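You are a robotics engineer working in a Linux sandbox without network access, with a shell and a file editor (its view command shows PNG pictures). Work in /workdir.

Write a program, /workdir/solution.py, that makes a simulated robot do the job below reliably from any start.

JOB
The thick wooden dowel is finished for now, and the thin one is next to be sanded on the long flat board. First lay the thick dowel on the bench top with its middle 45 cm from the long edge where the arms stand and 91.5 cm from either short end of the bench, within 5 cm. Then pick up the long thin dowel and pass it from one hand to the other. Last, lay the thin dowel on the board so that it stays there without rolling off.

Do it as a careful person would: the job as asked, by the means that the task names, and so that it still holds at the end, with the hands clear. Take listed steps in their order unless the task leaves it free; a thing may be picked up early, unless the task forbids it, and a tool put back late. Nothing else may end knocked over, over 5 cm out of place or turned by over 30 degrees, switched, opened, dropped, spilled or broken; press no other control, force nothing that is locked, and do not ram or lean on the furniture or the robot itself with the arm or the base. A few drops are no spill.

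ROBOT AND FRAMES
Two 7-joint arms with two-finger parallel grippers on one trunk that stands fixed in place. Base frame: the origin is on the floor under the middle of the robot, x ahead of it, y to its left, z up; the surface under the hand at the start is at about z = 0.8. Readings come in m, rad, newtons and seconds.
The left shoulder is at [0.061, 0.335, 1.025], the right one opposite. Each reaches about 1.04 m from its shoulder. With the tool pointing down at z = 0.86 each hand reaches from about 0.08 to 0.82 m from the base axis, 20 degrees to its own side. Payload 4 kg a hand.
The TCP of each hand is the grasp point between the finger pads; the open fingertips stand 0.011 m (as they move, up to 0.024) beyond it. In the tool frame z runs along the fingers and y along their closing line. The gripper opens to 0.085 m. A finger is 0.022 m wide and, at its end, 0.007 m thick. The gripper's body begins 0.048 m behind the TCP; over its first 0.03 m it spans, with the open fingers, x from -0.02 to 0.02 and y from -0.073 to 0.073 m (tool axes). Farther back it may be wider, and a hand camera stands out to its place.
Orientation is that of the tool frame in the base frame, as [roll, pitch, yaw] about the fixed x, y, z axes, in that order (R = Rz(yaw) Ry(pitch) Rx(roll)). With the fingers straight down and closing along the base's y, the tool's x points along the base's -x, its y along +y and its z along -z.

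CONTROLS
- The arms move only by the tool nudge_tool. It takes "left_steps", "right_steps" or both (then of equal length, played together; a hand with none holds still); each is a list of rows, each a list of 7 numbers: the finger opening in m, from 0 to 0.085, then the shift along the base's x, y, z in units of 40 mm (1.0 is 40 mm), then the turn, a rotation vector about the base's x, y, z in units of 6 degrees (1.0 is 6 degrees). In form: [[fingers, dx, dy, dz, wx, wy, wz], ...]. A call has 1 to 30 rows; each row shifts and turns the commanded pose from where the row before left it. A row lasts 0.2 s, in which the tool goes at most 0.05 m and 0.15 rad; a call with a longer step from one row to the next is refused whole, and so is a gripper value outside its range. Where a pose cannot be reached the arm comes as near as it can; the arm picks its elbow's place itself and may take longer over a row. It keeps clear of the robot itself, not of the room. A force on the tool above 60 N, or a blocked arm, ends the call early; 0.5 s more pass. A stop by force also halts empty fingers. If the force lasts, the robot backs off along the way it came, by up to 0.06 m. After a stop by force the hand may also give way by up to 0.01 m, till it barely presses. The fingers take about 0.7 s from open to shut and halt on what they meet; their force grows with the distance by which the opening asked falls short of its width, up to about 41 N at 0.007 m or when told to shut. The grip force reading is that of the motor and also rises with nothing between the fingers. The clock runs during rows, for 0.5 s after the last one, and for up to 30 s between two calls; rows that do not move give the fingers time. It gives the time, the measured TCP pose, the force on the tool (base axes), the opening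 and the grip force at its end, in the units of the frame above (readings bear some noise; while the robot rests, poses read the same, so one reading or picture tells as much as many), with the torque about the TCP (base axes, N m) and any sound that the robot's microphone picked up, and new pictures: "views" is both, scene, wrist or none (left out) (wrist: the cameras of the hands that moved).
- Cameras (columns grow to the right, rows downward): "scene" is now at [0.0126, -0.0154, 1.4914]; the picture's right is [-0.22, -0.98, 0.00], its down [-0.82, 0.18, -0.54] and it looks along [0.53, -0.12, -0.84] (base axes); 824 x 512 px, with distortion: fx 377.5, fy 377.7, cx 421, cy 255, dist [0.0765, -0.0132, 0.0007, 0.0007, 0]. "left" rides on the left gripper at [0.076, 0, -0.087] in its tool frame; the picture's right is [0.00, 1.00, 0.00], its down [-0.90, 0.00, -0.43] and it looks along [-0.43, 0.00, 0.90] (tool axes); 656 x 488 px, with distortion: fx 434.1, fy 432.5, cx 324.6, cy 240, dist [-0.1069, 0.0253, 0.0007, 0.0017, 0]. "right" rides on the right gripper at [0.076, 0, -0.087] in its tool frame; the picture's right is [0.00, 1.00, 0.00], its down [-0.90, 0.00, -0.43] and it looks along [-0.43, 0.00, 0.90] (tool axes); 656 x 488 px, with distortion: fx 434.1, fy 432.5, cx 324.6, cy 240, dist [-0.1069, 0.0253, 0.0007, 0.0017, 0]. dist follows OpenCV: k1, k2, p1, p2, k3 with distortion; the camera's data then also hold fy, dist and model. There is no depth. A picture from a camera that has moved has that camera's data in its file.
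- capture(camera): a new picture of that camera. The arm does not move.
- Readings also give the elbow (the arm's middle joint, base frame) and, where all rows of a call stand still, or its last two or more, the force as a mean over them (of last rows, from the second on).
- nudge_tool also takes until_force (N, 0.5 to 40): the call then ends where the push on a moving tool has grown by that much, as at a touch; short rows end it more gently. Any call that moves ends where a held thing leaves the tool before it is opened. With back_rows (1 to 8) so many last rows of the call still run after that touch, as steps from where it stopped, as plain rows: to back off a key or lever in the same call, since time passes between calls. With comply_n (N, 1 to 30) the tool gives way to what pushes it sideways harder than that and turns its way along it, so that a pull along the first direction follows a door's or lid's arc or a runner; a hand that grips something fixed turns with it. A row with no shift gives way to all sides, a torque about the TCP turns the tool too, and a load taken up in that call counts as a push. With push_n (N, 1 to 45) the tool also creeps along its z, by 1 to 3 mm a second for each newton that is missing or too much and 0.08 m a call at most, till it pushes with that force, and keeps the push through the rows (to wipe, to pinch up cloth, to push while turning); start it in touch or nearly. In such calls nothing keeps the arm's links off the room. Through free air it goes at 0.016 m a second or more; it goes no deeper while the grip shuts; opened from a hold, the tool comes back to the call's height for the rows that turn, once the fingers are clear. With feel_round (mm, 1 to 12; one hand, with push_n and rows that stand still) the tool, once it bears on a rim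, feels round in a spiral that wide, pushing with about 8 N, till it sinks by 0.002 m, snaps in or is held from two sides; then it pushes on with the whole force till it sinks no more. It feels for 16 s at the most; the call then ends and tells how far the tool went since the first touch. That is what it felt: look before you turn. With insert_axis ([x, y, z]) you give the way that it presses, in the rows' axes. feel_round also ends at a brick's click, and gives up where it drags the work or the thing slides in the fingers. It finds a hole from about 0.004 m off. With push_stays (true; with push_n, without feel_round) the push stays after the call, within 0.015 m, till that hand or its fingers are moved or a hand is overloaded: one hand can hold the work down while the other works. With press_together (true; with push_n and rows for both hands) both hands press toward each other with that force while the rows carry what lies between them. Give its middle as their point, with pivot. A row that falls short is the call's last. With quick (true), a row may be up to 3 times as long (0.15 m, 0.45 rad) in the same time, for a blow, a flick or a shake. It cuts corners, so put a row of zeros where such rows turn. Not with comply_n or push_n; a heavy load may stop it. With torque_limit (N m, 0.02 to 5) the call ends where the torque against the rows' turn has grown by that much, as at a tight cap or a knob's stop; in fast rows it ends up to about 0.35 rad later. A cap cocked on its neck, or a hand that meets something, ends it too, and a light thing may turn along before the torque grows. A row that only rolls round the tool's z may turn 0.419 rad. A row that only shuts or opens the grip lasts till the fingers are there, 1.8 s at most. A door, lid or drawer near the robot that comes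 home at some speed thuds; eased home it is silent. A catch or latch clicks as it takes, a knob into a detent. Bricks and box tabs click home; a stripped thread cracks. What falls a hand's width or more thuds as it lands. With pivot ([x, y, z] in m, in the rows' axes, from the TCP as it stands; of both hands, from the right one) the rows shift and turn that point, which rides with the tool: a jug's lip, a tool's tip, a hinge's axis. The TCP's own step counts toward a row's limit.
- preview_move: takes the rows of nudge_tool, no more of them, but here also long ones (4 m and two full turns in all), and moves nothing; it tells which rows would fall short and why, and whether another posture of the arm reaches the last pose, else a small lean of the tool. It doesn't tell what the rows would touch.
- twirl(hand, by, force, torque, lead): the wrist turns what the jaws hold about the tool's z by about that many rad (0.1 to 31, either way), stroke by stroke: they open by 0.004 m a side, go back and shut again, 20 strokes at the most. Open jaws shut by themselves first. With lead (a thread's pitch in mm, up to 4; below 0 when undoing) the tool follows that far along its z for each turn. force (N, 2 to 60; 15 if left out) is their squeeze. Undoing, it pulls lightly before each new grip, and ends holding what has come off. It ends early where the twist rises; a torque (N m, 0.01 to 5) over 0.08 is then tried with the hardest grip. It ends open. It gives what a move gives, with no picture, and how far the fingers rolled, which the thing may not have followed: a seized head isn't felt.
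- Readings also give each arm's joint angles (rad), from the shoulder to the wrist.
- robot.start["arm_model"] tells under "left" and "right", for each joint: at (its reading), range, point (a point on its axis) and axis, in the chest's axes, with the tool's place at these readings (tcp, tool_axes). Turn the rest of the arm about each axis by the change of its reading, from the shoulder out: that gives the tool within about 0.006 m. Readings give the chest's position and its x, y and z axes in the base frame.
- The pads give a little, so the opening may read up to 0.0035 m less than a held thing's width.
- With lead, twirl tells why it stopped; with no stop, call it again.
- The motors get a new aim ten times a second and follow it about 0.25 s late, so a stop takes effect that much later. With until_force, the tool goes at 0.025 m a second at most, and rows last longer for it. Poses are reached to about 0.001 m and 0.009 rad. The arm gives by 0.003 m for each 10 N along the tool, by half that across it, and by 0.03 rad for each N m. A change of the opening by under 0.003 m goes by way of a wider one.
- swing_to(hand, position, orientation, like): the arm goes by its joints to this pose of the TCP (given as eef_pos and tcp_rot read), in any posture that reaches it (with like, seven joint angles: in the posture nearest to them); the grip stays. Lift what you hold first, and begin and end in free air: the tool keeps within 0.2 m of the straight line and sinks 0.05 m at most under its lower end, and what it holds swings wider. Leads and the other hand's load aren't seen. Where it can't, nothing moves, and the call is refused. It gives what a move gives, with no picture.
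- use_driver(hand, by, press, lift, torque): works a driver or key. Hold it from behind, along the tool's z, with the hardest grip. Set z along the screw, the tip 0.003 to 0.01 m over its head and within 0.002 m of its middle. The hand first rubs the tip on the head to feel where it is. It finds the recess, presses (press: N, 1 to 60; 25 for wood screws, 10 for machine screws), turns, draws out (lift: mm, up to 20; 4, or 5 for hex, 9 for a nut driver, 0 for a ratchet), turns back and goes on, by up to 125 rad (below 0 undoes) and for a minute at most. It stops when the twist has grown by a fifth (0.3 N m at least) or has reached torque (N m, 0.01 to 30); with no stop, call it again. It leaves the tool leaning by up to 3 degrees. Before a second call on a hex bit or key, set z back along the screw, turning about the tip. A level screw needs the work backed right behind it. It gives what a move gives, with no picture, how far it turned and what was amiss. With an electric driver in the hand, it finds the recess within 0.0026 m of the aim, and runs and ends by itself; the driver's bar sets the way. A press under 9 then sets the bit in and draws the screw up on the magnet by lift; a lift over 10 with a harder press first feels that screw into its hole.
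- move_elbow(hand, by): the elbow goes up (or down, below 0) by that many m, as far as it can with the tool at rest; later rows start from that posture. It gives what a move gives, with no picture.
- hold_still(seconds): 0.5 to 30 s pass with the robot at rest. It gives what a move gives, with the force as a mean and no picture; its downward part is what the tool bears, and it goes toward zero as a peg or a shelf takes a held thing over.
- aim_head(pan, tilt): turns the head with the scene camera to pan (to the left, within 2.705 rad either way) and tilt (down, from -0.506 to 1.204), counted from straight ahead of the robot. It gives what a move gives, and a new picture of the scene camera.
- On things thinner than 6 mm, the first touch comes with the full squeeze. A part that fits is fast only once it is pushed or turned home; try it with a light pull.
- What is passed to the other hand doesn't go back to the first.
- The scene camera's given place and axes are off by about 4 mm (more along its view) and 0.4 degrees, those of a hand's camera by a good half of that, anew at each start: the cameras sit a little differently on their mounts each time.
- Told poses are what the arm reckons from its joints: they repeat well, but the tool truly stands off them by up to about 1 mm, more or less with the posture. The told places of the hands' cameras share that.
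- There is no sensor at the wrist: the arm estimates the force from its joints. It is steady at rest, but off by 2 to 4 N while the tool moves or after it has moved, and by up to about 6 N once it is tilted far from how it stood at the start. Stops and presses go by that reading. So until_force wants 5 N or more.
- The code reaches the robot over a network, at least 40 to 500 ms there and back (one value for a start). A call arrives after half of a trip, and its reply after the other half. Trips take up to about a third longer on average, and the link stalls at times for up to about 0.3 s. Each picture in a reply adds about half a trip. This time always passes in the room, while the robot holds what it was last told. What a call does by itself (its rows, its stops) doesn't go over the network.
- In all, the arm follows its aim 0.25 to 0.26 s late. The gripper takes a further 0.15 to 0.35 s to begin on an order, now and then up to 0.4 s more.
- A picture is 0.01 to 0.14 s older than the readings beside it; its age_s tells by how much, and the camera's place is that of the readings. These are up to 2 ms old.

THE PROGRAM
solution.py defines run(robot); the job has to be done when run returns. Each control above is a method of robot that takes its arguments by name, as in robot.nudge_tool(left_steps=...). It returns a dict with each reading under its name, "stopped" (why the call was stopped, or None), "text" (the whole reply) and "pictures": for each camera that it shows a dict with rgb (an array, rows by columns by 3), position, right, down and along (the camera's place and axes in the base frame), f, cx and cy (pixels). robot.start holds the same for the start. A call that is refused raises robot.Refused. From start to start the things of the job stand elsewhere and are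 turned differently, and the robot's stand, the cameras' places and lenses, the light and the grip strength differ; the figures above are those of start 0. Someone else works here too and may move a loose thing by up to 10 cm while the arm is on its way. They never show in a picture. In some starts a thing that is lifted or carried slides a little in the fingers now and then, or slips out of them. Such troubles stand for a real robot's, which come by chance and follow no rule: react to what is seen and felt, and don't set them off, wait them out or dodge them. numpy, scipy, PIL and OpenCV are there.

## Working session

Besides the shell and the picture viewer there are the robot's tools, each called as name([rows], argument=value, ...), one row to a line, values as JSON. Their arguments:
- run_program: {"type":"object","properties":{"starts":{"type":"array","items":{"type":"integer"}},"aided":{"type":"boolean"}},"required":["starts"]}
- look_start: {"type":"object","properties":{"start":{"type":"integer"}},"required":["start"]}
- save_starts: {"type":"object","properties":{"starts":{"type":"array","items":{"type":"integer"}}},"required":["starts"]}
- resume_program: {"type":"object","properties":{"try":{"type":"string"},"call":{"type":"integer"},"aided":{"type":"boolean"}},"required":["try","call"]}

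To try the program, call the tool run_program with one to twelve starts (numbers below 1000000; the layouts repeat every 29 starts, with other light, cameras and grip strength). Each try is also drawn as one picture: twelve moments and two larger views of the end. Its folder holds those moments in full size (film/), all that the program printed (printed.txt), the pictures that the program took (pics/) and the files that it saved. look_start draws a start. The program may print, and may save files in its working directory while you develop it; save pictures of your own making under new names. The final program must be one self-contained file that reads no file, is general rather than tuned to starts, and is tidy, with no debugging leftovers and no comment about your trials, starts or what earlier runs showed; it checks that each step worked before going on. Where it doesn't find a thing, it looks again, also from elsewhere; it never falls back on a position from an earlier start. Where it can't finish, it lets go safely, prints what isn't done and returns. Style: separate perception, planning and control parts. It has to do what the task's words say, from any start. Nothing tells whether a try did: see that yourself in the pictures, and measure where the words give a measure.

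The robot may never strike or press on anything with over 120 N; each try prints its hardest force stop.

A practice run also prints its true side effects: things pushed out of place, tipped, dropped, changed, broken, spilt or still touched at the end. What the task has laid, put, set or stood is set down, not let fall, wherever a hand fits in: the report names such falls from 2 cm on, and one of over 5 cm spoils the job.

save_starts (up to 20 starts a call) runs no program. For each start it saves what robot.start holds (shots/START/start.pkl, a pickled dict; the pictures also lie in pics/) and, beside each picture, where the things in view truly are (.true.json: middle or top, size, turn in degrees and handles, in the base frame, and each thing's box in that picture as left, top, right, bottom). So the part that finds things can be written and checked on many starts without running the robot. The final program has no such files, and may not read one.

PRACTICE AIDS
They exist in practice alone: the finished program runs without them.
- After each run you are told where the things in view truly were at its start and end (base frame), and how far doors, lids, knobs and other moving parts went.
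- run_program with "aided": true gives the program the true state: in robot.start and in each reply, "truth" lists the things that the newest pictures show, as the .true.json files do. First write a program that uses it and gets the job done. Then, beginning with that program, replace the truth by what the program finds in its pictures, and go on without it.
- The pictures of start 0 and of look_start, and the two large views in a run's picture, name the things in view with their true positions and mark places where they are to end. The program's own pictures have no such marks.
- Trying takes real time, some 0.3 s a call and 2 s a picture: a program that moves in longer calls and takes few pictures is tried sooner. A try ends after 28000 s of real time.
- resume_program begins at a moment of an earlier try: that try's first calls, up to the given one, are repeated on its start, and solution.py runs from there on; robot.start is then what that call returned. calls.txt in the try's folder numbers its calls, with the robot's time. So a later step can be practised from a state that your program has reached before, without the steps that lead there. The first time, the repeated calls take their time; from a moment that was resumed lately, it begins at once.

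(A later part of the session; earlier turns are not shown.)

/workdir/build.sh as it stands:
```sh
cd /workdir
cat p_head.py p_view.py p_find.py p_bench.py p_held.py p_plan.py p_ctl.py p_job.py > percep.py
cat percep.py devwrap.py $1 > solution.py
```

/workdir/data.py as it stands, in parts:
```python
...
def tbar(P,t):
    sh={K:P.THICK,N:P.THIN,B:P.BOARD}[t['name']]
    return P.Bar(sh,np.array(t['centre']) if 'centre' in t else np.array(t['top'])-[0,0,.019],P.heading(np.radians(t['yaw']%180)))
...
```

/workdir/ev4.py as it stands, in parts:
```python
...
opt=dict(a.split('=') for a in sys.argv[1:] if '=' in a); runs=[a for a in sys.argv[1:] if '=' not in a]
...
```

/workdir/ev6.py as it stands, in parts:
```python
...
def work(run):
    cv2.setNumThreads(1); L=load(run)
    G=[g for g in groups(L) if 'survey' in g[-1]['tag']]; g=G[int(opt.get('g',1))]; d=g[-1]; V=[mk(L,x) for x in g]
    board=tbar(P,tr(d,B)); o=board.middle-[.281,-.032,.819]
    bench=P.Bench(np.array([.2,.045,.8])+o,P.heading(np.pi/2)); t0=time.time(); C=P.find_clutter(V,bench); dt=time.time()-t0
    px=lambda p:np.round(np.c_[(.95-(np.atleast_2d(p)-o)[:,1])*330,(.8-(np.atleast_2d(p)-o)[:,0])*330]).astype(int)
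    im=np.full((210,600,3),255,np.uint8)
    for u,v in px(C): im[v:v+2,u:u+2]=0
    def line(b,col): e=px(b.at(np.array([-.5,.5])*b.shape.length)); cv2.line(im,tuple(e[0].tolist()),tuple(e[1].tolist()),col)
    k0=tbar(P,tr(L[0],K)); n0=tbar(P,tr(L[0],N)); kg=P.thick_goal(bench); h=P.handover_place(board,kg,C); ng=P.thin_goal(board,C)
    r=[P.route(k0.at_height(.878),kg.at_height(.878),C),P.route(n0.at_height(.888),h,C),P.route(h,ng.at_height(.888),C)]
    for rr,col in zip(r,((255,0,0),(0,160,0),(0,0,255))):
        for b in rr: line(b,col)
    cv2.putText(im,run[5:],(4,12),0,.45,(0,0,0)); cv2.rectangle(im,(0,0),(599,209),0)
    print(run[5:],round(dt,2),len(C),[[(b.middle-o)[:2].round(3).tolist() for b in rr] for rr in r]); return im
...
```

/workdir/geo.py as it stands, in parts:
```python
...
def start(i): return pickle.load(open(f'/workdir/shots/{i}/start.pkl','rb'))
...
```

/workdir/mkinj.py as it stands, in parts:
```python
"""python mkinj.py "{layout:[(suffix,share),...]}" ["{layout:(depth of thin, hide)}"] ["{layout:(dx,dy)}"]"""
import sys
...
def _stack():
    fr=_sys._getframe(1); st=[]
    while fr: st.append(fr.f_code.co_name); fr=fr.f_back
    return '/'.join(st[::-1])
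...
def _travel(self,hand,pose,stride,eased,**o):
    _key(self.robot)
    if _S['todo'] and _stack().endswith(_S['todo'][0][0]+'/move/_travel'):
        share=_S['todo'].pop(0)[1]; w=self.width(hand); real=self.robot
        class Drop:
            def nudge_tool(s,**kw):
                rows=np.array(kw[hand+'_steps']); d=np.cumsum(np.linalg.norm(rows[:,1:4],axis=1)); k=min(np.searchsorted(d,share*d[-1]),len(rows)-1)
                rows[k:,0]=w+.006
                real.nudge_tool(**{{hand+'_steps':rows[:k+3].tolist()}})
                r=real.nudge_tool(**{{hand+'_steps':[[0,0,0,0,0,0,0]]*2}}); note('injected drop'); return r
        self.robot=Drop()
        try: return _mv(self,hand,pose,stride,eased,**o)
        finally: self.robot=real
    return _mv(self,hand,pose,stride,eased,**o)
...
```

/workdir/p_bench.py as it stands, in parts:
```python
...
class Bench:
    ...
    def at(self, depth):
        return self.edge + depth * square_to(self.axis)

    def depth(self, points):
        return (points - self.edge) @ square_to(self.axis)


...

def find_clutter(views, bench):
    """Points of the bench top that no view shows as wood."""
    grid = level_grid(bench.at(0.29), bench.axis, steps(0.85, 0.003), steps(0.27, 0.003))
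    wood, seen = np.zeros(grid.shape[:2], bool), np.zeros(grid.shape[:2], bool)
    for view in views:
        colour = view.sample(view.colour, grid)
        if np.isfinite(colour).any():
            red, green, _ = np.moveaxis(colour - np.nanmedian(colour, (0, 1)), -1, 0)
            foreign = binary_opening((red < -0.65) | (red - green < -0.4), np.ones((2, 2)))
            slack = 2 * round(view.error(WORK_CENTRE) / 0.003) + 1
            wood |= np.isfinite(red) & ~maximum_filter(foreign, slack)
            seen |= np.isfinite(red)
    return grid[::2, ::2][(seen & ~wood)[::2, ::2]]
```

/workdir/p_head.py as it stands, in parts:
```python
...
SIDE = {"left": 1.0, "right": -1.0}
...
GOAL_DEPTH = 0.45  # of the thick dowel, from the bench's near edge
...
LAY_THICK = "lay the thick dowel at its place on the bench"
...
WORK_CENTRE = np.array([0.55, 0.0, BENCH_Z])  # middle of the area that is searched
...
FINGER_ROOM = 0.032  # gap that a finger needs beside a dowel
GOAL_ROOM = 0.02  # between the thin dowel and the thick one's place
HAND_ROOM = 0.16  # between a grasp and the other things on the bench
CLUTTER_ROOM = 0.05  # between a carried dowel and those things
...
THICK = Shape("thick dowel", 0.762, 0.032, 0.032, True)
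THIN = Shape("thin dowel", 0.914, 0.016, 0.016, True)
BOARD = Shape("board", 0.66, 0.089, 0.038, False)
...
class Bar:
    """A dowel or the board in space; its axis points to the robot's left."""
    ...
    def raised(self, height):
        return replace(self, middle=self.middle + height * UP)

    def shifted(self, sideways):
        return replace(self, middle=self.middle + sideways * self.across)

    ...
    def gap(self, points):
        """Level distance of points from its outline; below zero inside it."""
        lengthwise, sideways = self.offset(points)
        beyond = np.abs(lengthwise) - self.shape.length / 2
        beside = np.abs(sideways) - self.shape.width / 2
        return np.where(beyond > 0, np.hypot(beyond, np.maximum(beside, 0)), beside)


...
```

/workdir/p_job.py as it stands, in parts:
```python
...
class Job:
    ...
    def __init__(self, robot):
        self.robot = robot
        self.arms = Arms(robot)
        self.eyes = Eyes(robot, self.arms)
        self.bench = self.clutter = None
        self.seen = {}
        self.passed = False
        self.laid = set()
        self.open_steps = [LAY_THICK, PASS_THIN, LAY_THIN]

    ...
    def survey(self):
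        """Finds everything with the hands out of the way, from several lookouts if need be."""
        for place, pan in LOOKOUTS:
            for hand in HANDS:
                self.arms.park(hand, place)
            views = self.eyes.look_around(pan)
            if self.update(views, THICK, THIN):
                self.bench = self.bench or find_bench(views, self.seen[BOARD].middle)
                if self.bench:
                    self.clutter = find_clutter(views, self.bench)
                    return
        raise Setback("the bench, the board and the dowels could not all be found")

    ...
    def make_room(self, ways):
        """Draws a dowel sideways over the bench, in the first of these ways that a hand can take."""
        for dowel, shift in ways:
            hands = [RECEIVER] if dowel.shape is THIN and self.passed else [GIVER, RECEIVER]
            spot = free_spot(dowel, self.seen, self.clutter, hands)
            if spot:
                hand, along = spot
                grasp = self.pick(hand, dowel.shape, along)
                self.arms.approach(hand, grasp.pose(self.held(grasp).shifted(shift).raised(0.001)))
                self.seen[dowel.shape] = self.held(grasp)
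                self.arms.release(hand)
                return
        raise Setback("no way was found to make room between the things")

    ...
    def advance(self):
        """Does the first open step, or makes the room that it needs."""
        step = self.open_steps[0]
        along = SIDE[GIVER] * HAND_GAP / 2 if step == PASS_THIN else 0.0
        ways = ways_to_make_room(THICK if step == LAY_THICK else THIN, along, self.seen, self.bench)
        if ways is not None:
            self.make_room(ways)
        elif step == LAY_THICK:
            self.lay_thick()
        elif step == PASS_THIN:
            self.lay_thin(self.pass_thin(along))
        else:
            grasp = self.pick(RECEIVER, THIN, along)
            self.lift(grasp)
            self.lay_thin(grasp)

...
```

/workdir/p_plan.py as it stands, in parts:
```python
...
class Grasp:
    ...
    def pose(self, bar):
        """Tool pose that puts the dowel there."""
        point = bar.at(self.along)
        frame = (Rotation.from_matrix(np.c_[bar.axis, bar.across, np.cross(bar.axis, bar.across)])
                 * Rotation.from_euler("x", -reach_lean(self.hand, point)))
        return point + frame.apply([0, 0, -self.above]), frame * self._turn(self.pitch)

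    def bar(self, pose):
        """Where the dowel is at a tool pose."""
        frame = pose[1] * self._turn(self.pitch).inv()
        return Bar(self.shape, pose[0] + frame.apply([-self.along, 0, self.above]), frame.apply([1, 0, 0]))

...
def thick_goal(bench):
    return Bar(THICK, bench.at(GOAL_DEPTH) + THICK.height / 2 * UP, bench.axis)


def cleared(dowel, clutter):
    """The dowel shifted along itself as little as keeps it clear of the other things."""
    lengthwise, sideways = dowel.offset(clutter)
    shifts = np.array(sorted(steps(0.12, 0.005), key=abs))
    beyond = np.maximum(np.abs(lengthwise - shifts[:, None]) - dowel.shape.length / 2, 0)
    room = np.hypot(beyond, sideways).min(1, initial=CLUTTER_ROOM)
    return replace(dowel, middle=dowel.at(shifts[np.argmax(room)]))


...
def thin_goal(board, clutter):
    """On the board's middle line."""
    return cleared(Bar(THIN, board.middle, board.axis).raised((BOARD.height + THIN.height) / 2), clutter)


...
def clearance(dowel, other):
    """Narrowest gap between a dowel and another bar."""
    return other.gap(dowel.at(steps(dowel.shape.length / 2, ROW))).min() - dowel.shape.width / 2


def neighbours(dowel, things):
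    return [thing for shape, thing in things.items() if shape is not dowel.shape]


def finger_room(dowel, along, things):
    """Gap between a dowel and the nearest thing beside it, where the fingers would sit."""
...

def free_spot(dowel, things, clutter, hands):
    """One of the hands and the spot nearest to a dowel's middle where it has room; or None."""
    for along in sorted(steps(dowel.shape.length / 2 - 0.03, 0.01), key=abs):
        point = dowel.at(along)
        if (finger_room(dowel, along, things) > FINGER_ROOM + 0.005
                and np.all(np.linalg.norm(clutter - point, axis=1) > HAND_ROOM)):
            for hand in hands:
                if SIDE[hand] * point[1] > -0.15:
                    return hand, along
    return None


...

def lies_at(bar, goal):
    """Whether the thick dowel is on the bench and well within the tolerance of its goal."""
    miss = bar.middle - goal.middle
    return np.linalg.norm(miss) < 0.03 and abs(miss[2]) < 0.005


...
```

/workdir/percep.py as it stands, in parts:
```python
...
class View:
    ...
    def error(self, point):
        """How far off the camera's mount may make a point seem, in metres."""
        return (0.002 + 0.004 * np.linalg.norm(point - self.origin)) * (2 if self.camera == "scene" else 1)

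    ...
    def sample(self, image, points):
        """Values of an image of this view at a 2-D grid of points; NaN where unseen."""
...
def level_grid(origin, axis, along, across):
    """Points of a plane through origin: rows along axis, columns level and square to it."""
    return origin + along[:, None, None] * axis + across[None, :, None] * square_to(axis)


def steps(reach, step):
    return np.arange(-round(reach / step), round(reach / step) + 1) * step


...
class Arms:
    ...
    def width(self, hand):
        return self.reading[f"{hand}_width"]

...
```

View /workdir/v/a.png

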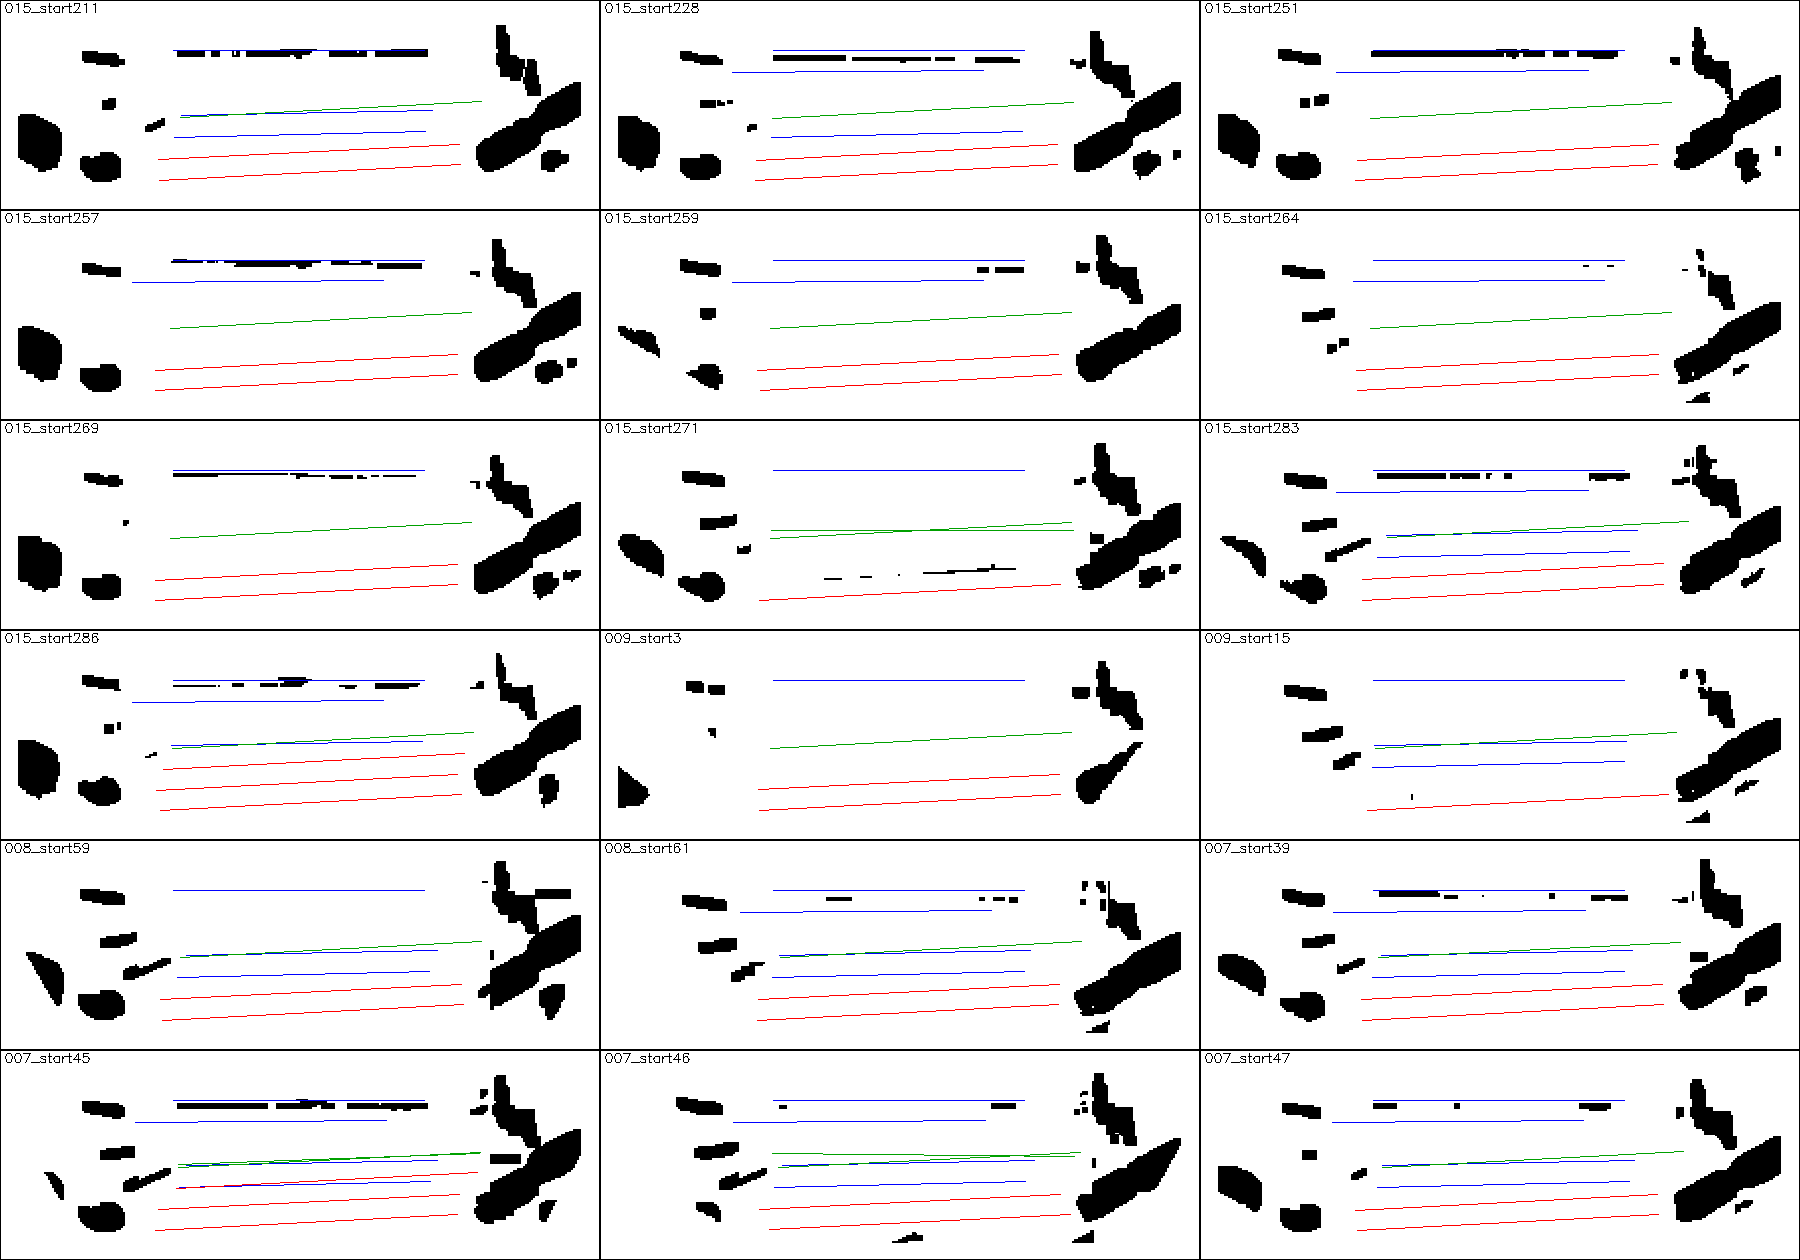

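```bash
cd /workdir && python - <<'E'
def sub(f,a,b):
    s=open(f).read(); assert s.count(a)==1,(f,a,s.count(a)); open(f,'w').write(s.replace(a,b))
s=open('p_bench.py').read()
s=s[:s.index('def find_clutter(')]+'''def find_clutter(views, bench, bars):
    """Points of the bench top, away from the bars, where a view shows a thing and none plain wood."""
    grid = level_grid(bench.at(0.29), bench.axis, steps(0.85, 0.003), steps(0.27, 0.003))
    wood, thing = np.zeros((2, *grid.shape[:2]), bool)
    for view in views:
        colour = view.sample(view.colour, grid)
        if np.isfinite(colour).any():
            red, green, _ = np.moveaxis(colour - np.nanmedian(colour, (0, 1)), -1, 0)
            unlike = np.nan_to_num(np.maximum(-red / 0.65, (green - red) / 0.35))
            slack = 2 * round(view.error(WORK_CENTRE) / 0.003) + 1
            wood |= np.isfinite(red) & (maximum_filter(unlike, slack) < 0.55)
            thing |= binary_opening(unlike > 1, np.ones((2, 2)))
    points = grid[thing & ~wood]
    return points[np.all([bar.gap(points) > 0.04 for bar in bars], axis=0)]
'''
open('p_bench.py','w').write(s)
sub('p_job.py','find_clutter(views, self.bench)','find_clutter(views, self.bench, self.seen.values())')
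sub('ev6.py','P.find_clutter(V,bench)','P.find_clutter(V,bench,[tbar(P,tr(d,n)) for n in (B,K,N)])')
sub('p_plan.py','''def cleared(dowel, clutter):''','''def cleared(dowel, clutter, enough=CLUTTER_ROOM):''')
sub('p_plan.py','''initial=CLUTTER_ROOM)''','''initial=enough)''')
sub('p_plan.py','''    return cleared(Bar(THIN, board.middle, board.axis).raised((BOARD.height + THIN.height) / 2), clutter)
''','''    centred = Bar(THIN, board.middle, board.axis).raised((BOARD.height + THIN.height) / 2)
    return cleared(centred, clutter, enough=0.03)
''')
E
sh build.sh; export OMP_NUM_THREADS=1; python ev6.py runs/015_* runs/009_start{3,15} runs/008_start{59,61} runs/007_start{39,45,46,47}
```

```text
015_start228 0.06 8050 [[[0.395, 0.042], [0.459, 0.007], [0.65, 0.045]], [[0.47, -0.072]], [[0.34, 0.02], [0.279, -0.002]]]
015_start257 0.06 7436 [[[0.394, 0.057], [0.459, 0.012], [0.65, 0.045]], [[0.469, -0.067]], [[0.341, 0.015], [0.28, -0.012]]]
015_start259 0.06 5086 [[[0.394, 0.057], [0.459, 0.012], [0.65, 0.045]], [[0.469, -0.067]], [[0.341, 0.003], [0.28, -0.022]]]
015_start269 0.06 7814 [[[0.394, 0.052], [0.459, 0.017], [0.65, 0.045]], [[0.469, -0.062]], [[0.34, 0.021], [0.279, 0.003]]]
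015_start286 0.06 8198 [[[0.395, 0.042], [0.459, 0.012], [0.65, 0.045]], [[0.469, -0.067]], [[0.405, -0.027], [0.34, 0.023], [0.28, -0.007]]]
009_start15 0.06 5077 [[[0.395, 0.042], [0.459, 0.012], [0.65, 0.045]], [[0.469, -0.062]], [[0.34, 0.02], [0.28, -0.007]]]
008_start61 0.04 5088 [[[0.395, 0.042], [0.459, 0.017], [0.65, 0.045]], [[0.469, -0.062]], [[0.341, 0.006], [0.28, -0.012]]]
007_start45 0.04 5773 [[[0.395, 0.042], [0.459, 0.012], [0.65, 0.045]], [[0.469, -0.067]], [[0.341, 0.013], [0.279, 0.008]]]
007_start46 0.04 4990 [[[0.394, 0.052], [0.459, 0.017], [0.65, 0.045]], [[0.469, -0.057]], [[0.341, 0.018], [0.28, -0.012]]]
015_start211 0.06 7239 [[[0.394, 0.052], [0.459, 0.012], [0.65, 0.045]], [[0.469, -0.062]], [[0.341, 0.005], [0.28, -0.022]]]
015_start251 0.06 7826 [[[0.394, 0.052], [0.459, 0.007], [0.65, 0.045]], [[0.469, -0.067]], [[0.341, 0.015], [0.279, 0.003]]]
015_start264 0.06 5463 [[[0.395, 0.042], [0.459, 0.012], [0.65, 0.045]], [[0.469, -0.062]], [[0.341, 0.018], [0.279, -0.002]]]
015_start271 0.06 6439 [[[0.394, 0.047], [0.459, 0.017], [0.65, 0.045]], [[0.469, -0.062]], [[0.341, 0.011], [0.28, -0.012]]]
015_start283 0.06 6556 [[[0.395, 0.037], [0.459, 0.012], [0.65, 0.045]], [[0.469, -0.062]], [[0.341, 0.008], [0.28, -0.017]]]
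009_start3 0.07 2419 [[[0.65, 0.045]], [[0.467, -0.022]], [[0.341, 0.003], [0.28, -0.022]]]
008_start59 0.04 5858 [[[0.459, 0.017], [0.65, 0.045]], [[0.469, -0.057]], [[0.341, 0.011], [0.28, -0.022]]]
007_start39 0.04 5569 [[[0.394, 0.057], [0.459, 0.017], [0.65, 0.045]], [[0.469, -0.062]], [[0.341, 0.005], [0.28, -0.022]]]
007_start47 0.05 5724 [[[0.394, 0.047], [0.459, 0.012], [0.65, 0.045]], [[0.469, -0.067]], [[0.341, 0.015], [0.28, -0.012]]]
```

View /workdir/v/a.png

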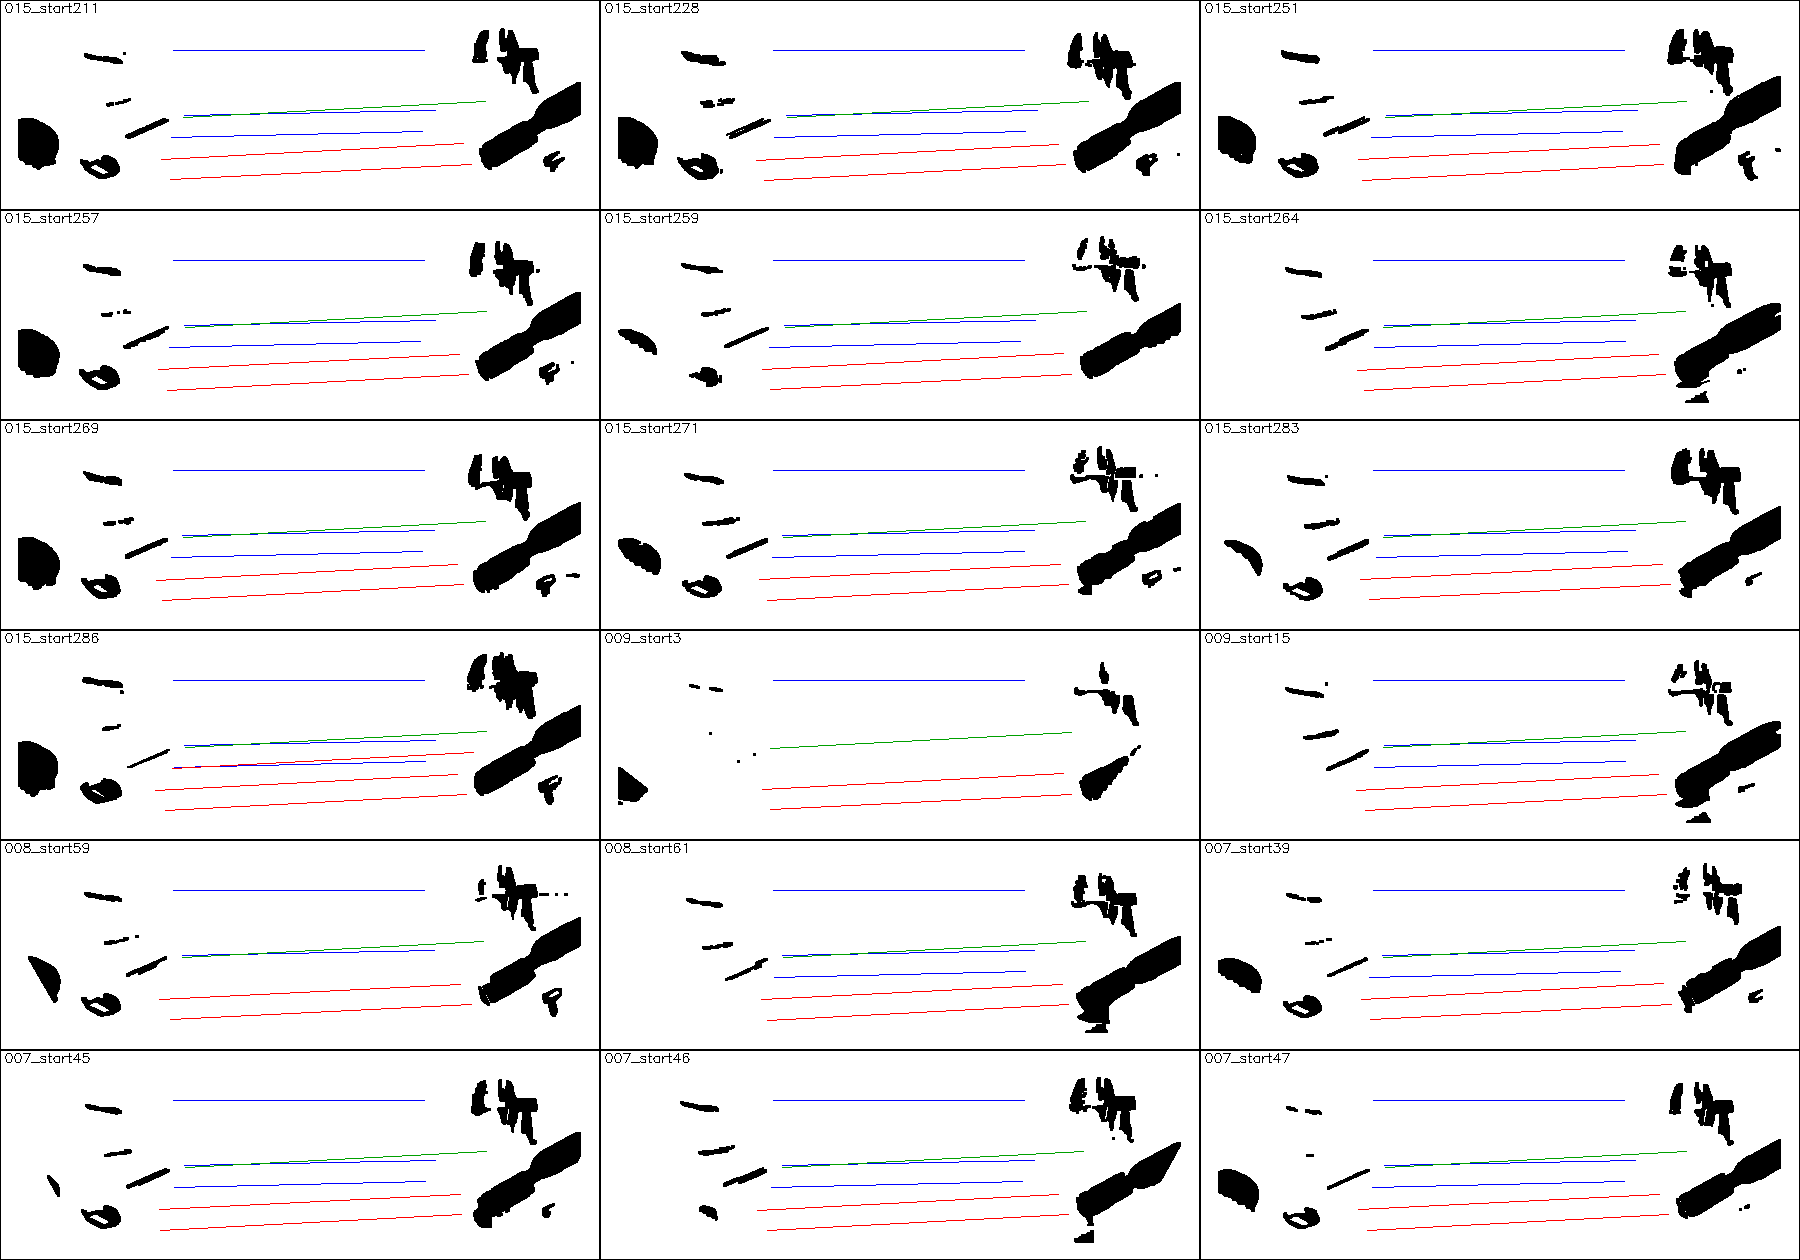

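```bash
cd /workdir && python - <<'E'
def sub(f,a,b):
    s=open(f).read(); assert s.count(a)==1,(f,a,s.count(a)); open(f,'w').write(s.replace(a,b))
sub('p_bench.py','''    """Points of the bench top, away from the bars, where a view shows a thing and none plain wood."""
''','''    """Points of the bench top that other things cover: all of them, and those of bulky things.

    A point counts if a view shows something there and none shows plain wood."""
''')
sub('p_bench.py','''    points = grid[thing & ~wood]
    return points[np.all([bar.gap(points) > 0.04 for bar in bars], axis=0)]
''','''    covered = thing & ~wood & np.all([bar.gap(grid) > 0.04 for bar in bars], axis=0)
    return grid[covered], grid[binary_opening(covered, np.ones((9, 9)))]
''')
sub('ev6.py','for n in (B,K,N)])','for n in (B,K,N)])[int(opt.get("k",0))]')
sub('p_job.py','self.clutter = find_clutter(','self.clutter, self.bulky = find_clutter(')
sub('p_job.py','self.bench = self.clutter = None','self.bench = self.clutter = self.bulky = None')
sub('p_job.py','free_spot(dowel, self.seen, self.clutter, hands)','free_spot(dowel, self.seen, self.bulky, hands)')
sub('p_job.py','''        ways = ways_to_make_room(THICK if step == LAY_THICK else THIN, along, self.seen, self.bench)
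''','''        shape = THICK if step == LAY_THICK else THIN
        ways = ways_to_make_room(shape, along, self.seen, self.bench, self.clutter)
''')
s=open('p_plan.py').read()
i,j=s.index('def free_spot('),s.index('def lies_at(')
s=s[:i]+'''def free_spot(dowel, things, bulky, hands):
    """One of the hands and the spot nearest to a dowel's middle where it has room; or None."""
    for along in sorted(steps(dowel.shape.length / 2 - 0.03, 0.01), key=abs):
        point = dowel.at(along)
        if (finger_room(dowel, along, things) > FINGER_ROOM
                and np.all(np.linalg.norm(bulky - point, axis=1) > HAND_ROOM)):
            for hand in hands:
                if SIDE[hand] * point[1] > -0.15:
                    return hand, along
    return None


def way_out(dowel, things, bench, clutter, wanted):
    """The least sideways shift of a dowel after which wanted holds, into nothing else; or None."""
    def gaps(bar):
        return np.array([clearance(bar, other) for other in neighbours(bar, things)]
                        + [bar.gap(clutter).min(initial=np.inf)])

    least, shifts = np.minimum(gaps(dowel), 0.005) - 0.003, []
    for side in (1, -1):
        for shift in side * np.arange(0.02, 0.2, 0.005):
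            moved = dowel.shifted(shift)
            if np.any(gaps(moved) < least) or not 0.05 < bench.depth(moved.middle) < GOAL_DEPTH + 0.07:
                break
            if wanted(moved):
                shifts.append(shift)
                break
    return min(shifts, key=abs, default=None)


def ways_to_make_room(shape, along, things, bench, clutter):
    """Shifts (dowel, how far), any of which helps to take this dowel and lay it; None if none is needed."""
    dowel, other = things[shape], things[THIN if shape is THICK else THICK]
    spot, ample = dowel.at(along), FINGER_ROOM + 0.01
    if finger_room(dowel, along, things) < FINGER_ROOM:
        aims = [(dowel, lambda moved: finger_room(moved, along, things) > ample),
                (other, lambda moved: moved.gap(spot) > max(other.gap(spot), shape.width / 2) + ample)]
    elif shape is THICK and clearance(other, thick_goal(bench)) < GOAL_ROOM:
        aims = [(other, lambda moved: clearance(moved, thick_goal(bench)) > ample)]
    else:
        return None
    ways = [(bar, way_out(bar, things, bench, clutter, wanted)) for bar, wanted in aims]
    return [(bar, shift) for bar, shift in ways if shift is not None]


'''+s[j:]
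open('p_plan.py','w').write(s)
s=open('mkinj.py').read()
i,j=s.index("    if _S['todo'] and _stack()"),s.index("        class Drop:")
s=s[:i]+'''    share=None
    if _S['todo'] and _S['todo'][0][0] in _stack() and 'bring_over' in _stack():
        T={{t['name']:t for t in self.robot.start['truth']}}; ref,off=_S['todo'][0][1:]
        x=T['thin dowel' if ref=='N' else 'thick four-spot dowel']['centre'][0]+off+(.015 if ref=='B' else 0)
        x0=self.pose(hand)[0][0]; share=(x-x0)/(pose[0][0]-x0+1e-9)
    if share is not None and 0<=share<=1:
        _S['todo'].pop(0); w=self.width(hand); real=self.robot
'''+s[j:]
open('mkinj.py','w').write(s)
E
python mkinj.py "{1:[('lay_thick','N',-.035)],5:[('lay_thick','N',-.01)],20:[('lay_thick','N',.01)],12:[('lay_thick','N',-.02)],10:[('lay_thick','B',.035)],7:[('lay_thin','B',.075)],13:[('lay_thin','B',.06)],22:[('pass_thin','N',-.005),('lay_thin','B',.09)]}" && sh build.sh inj.py && python -c "import solution"
```

```text
(no output)
```

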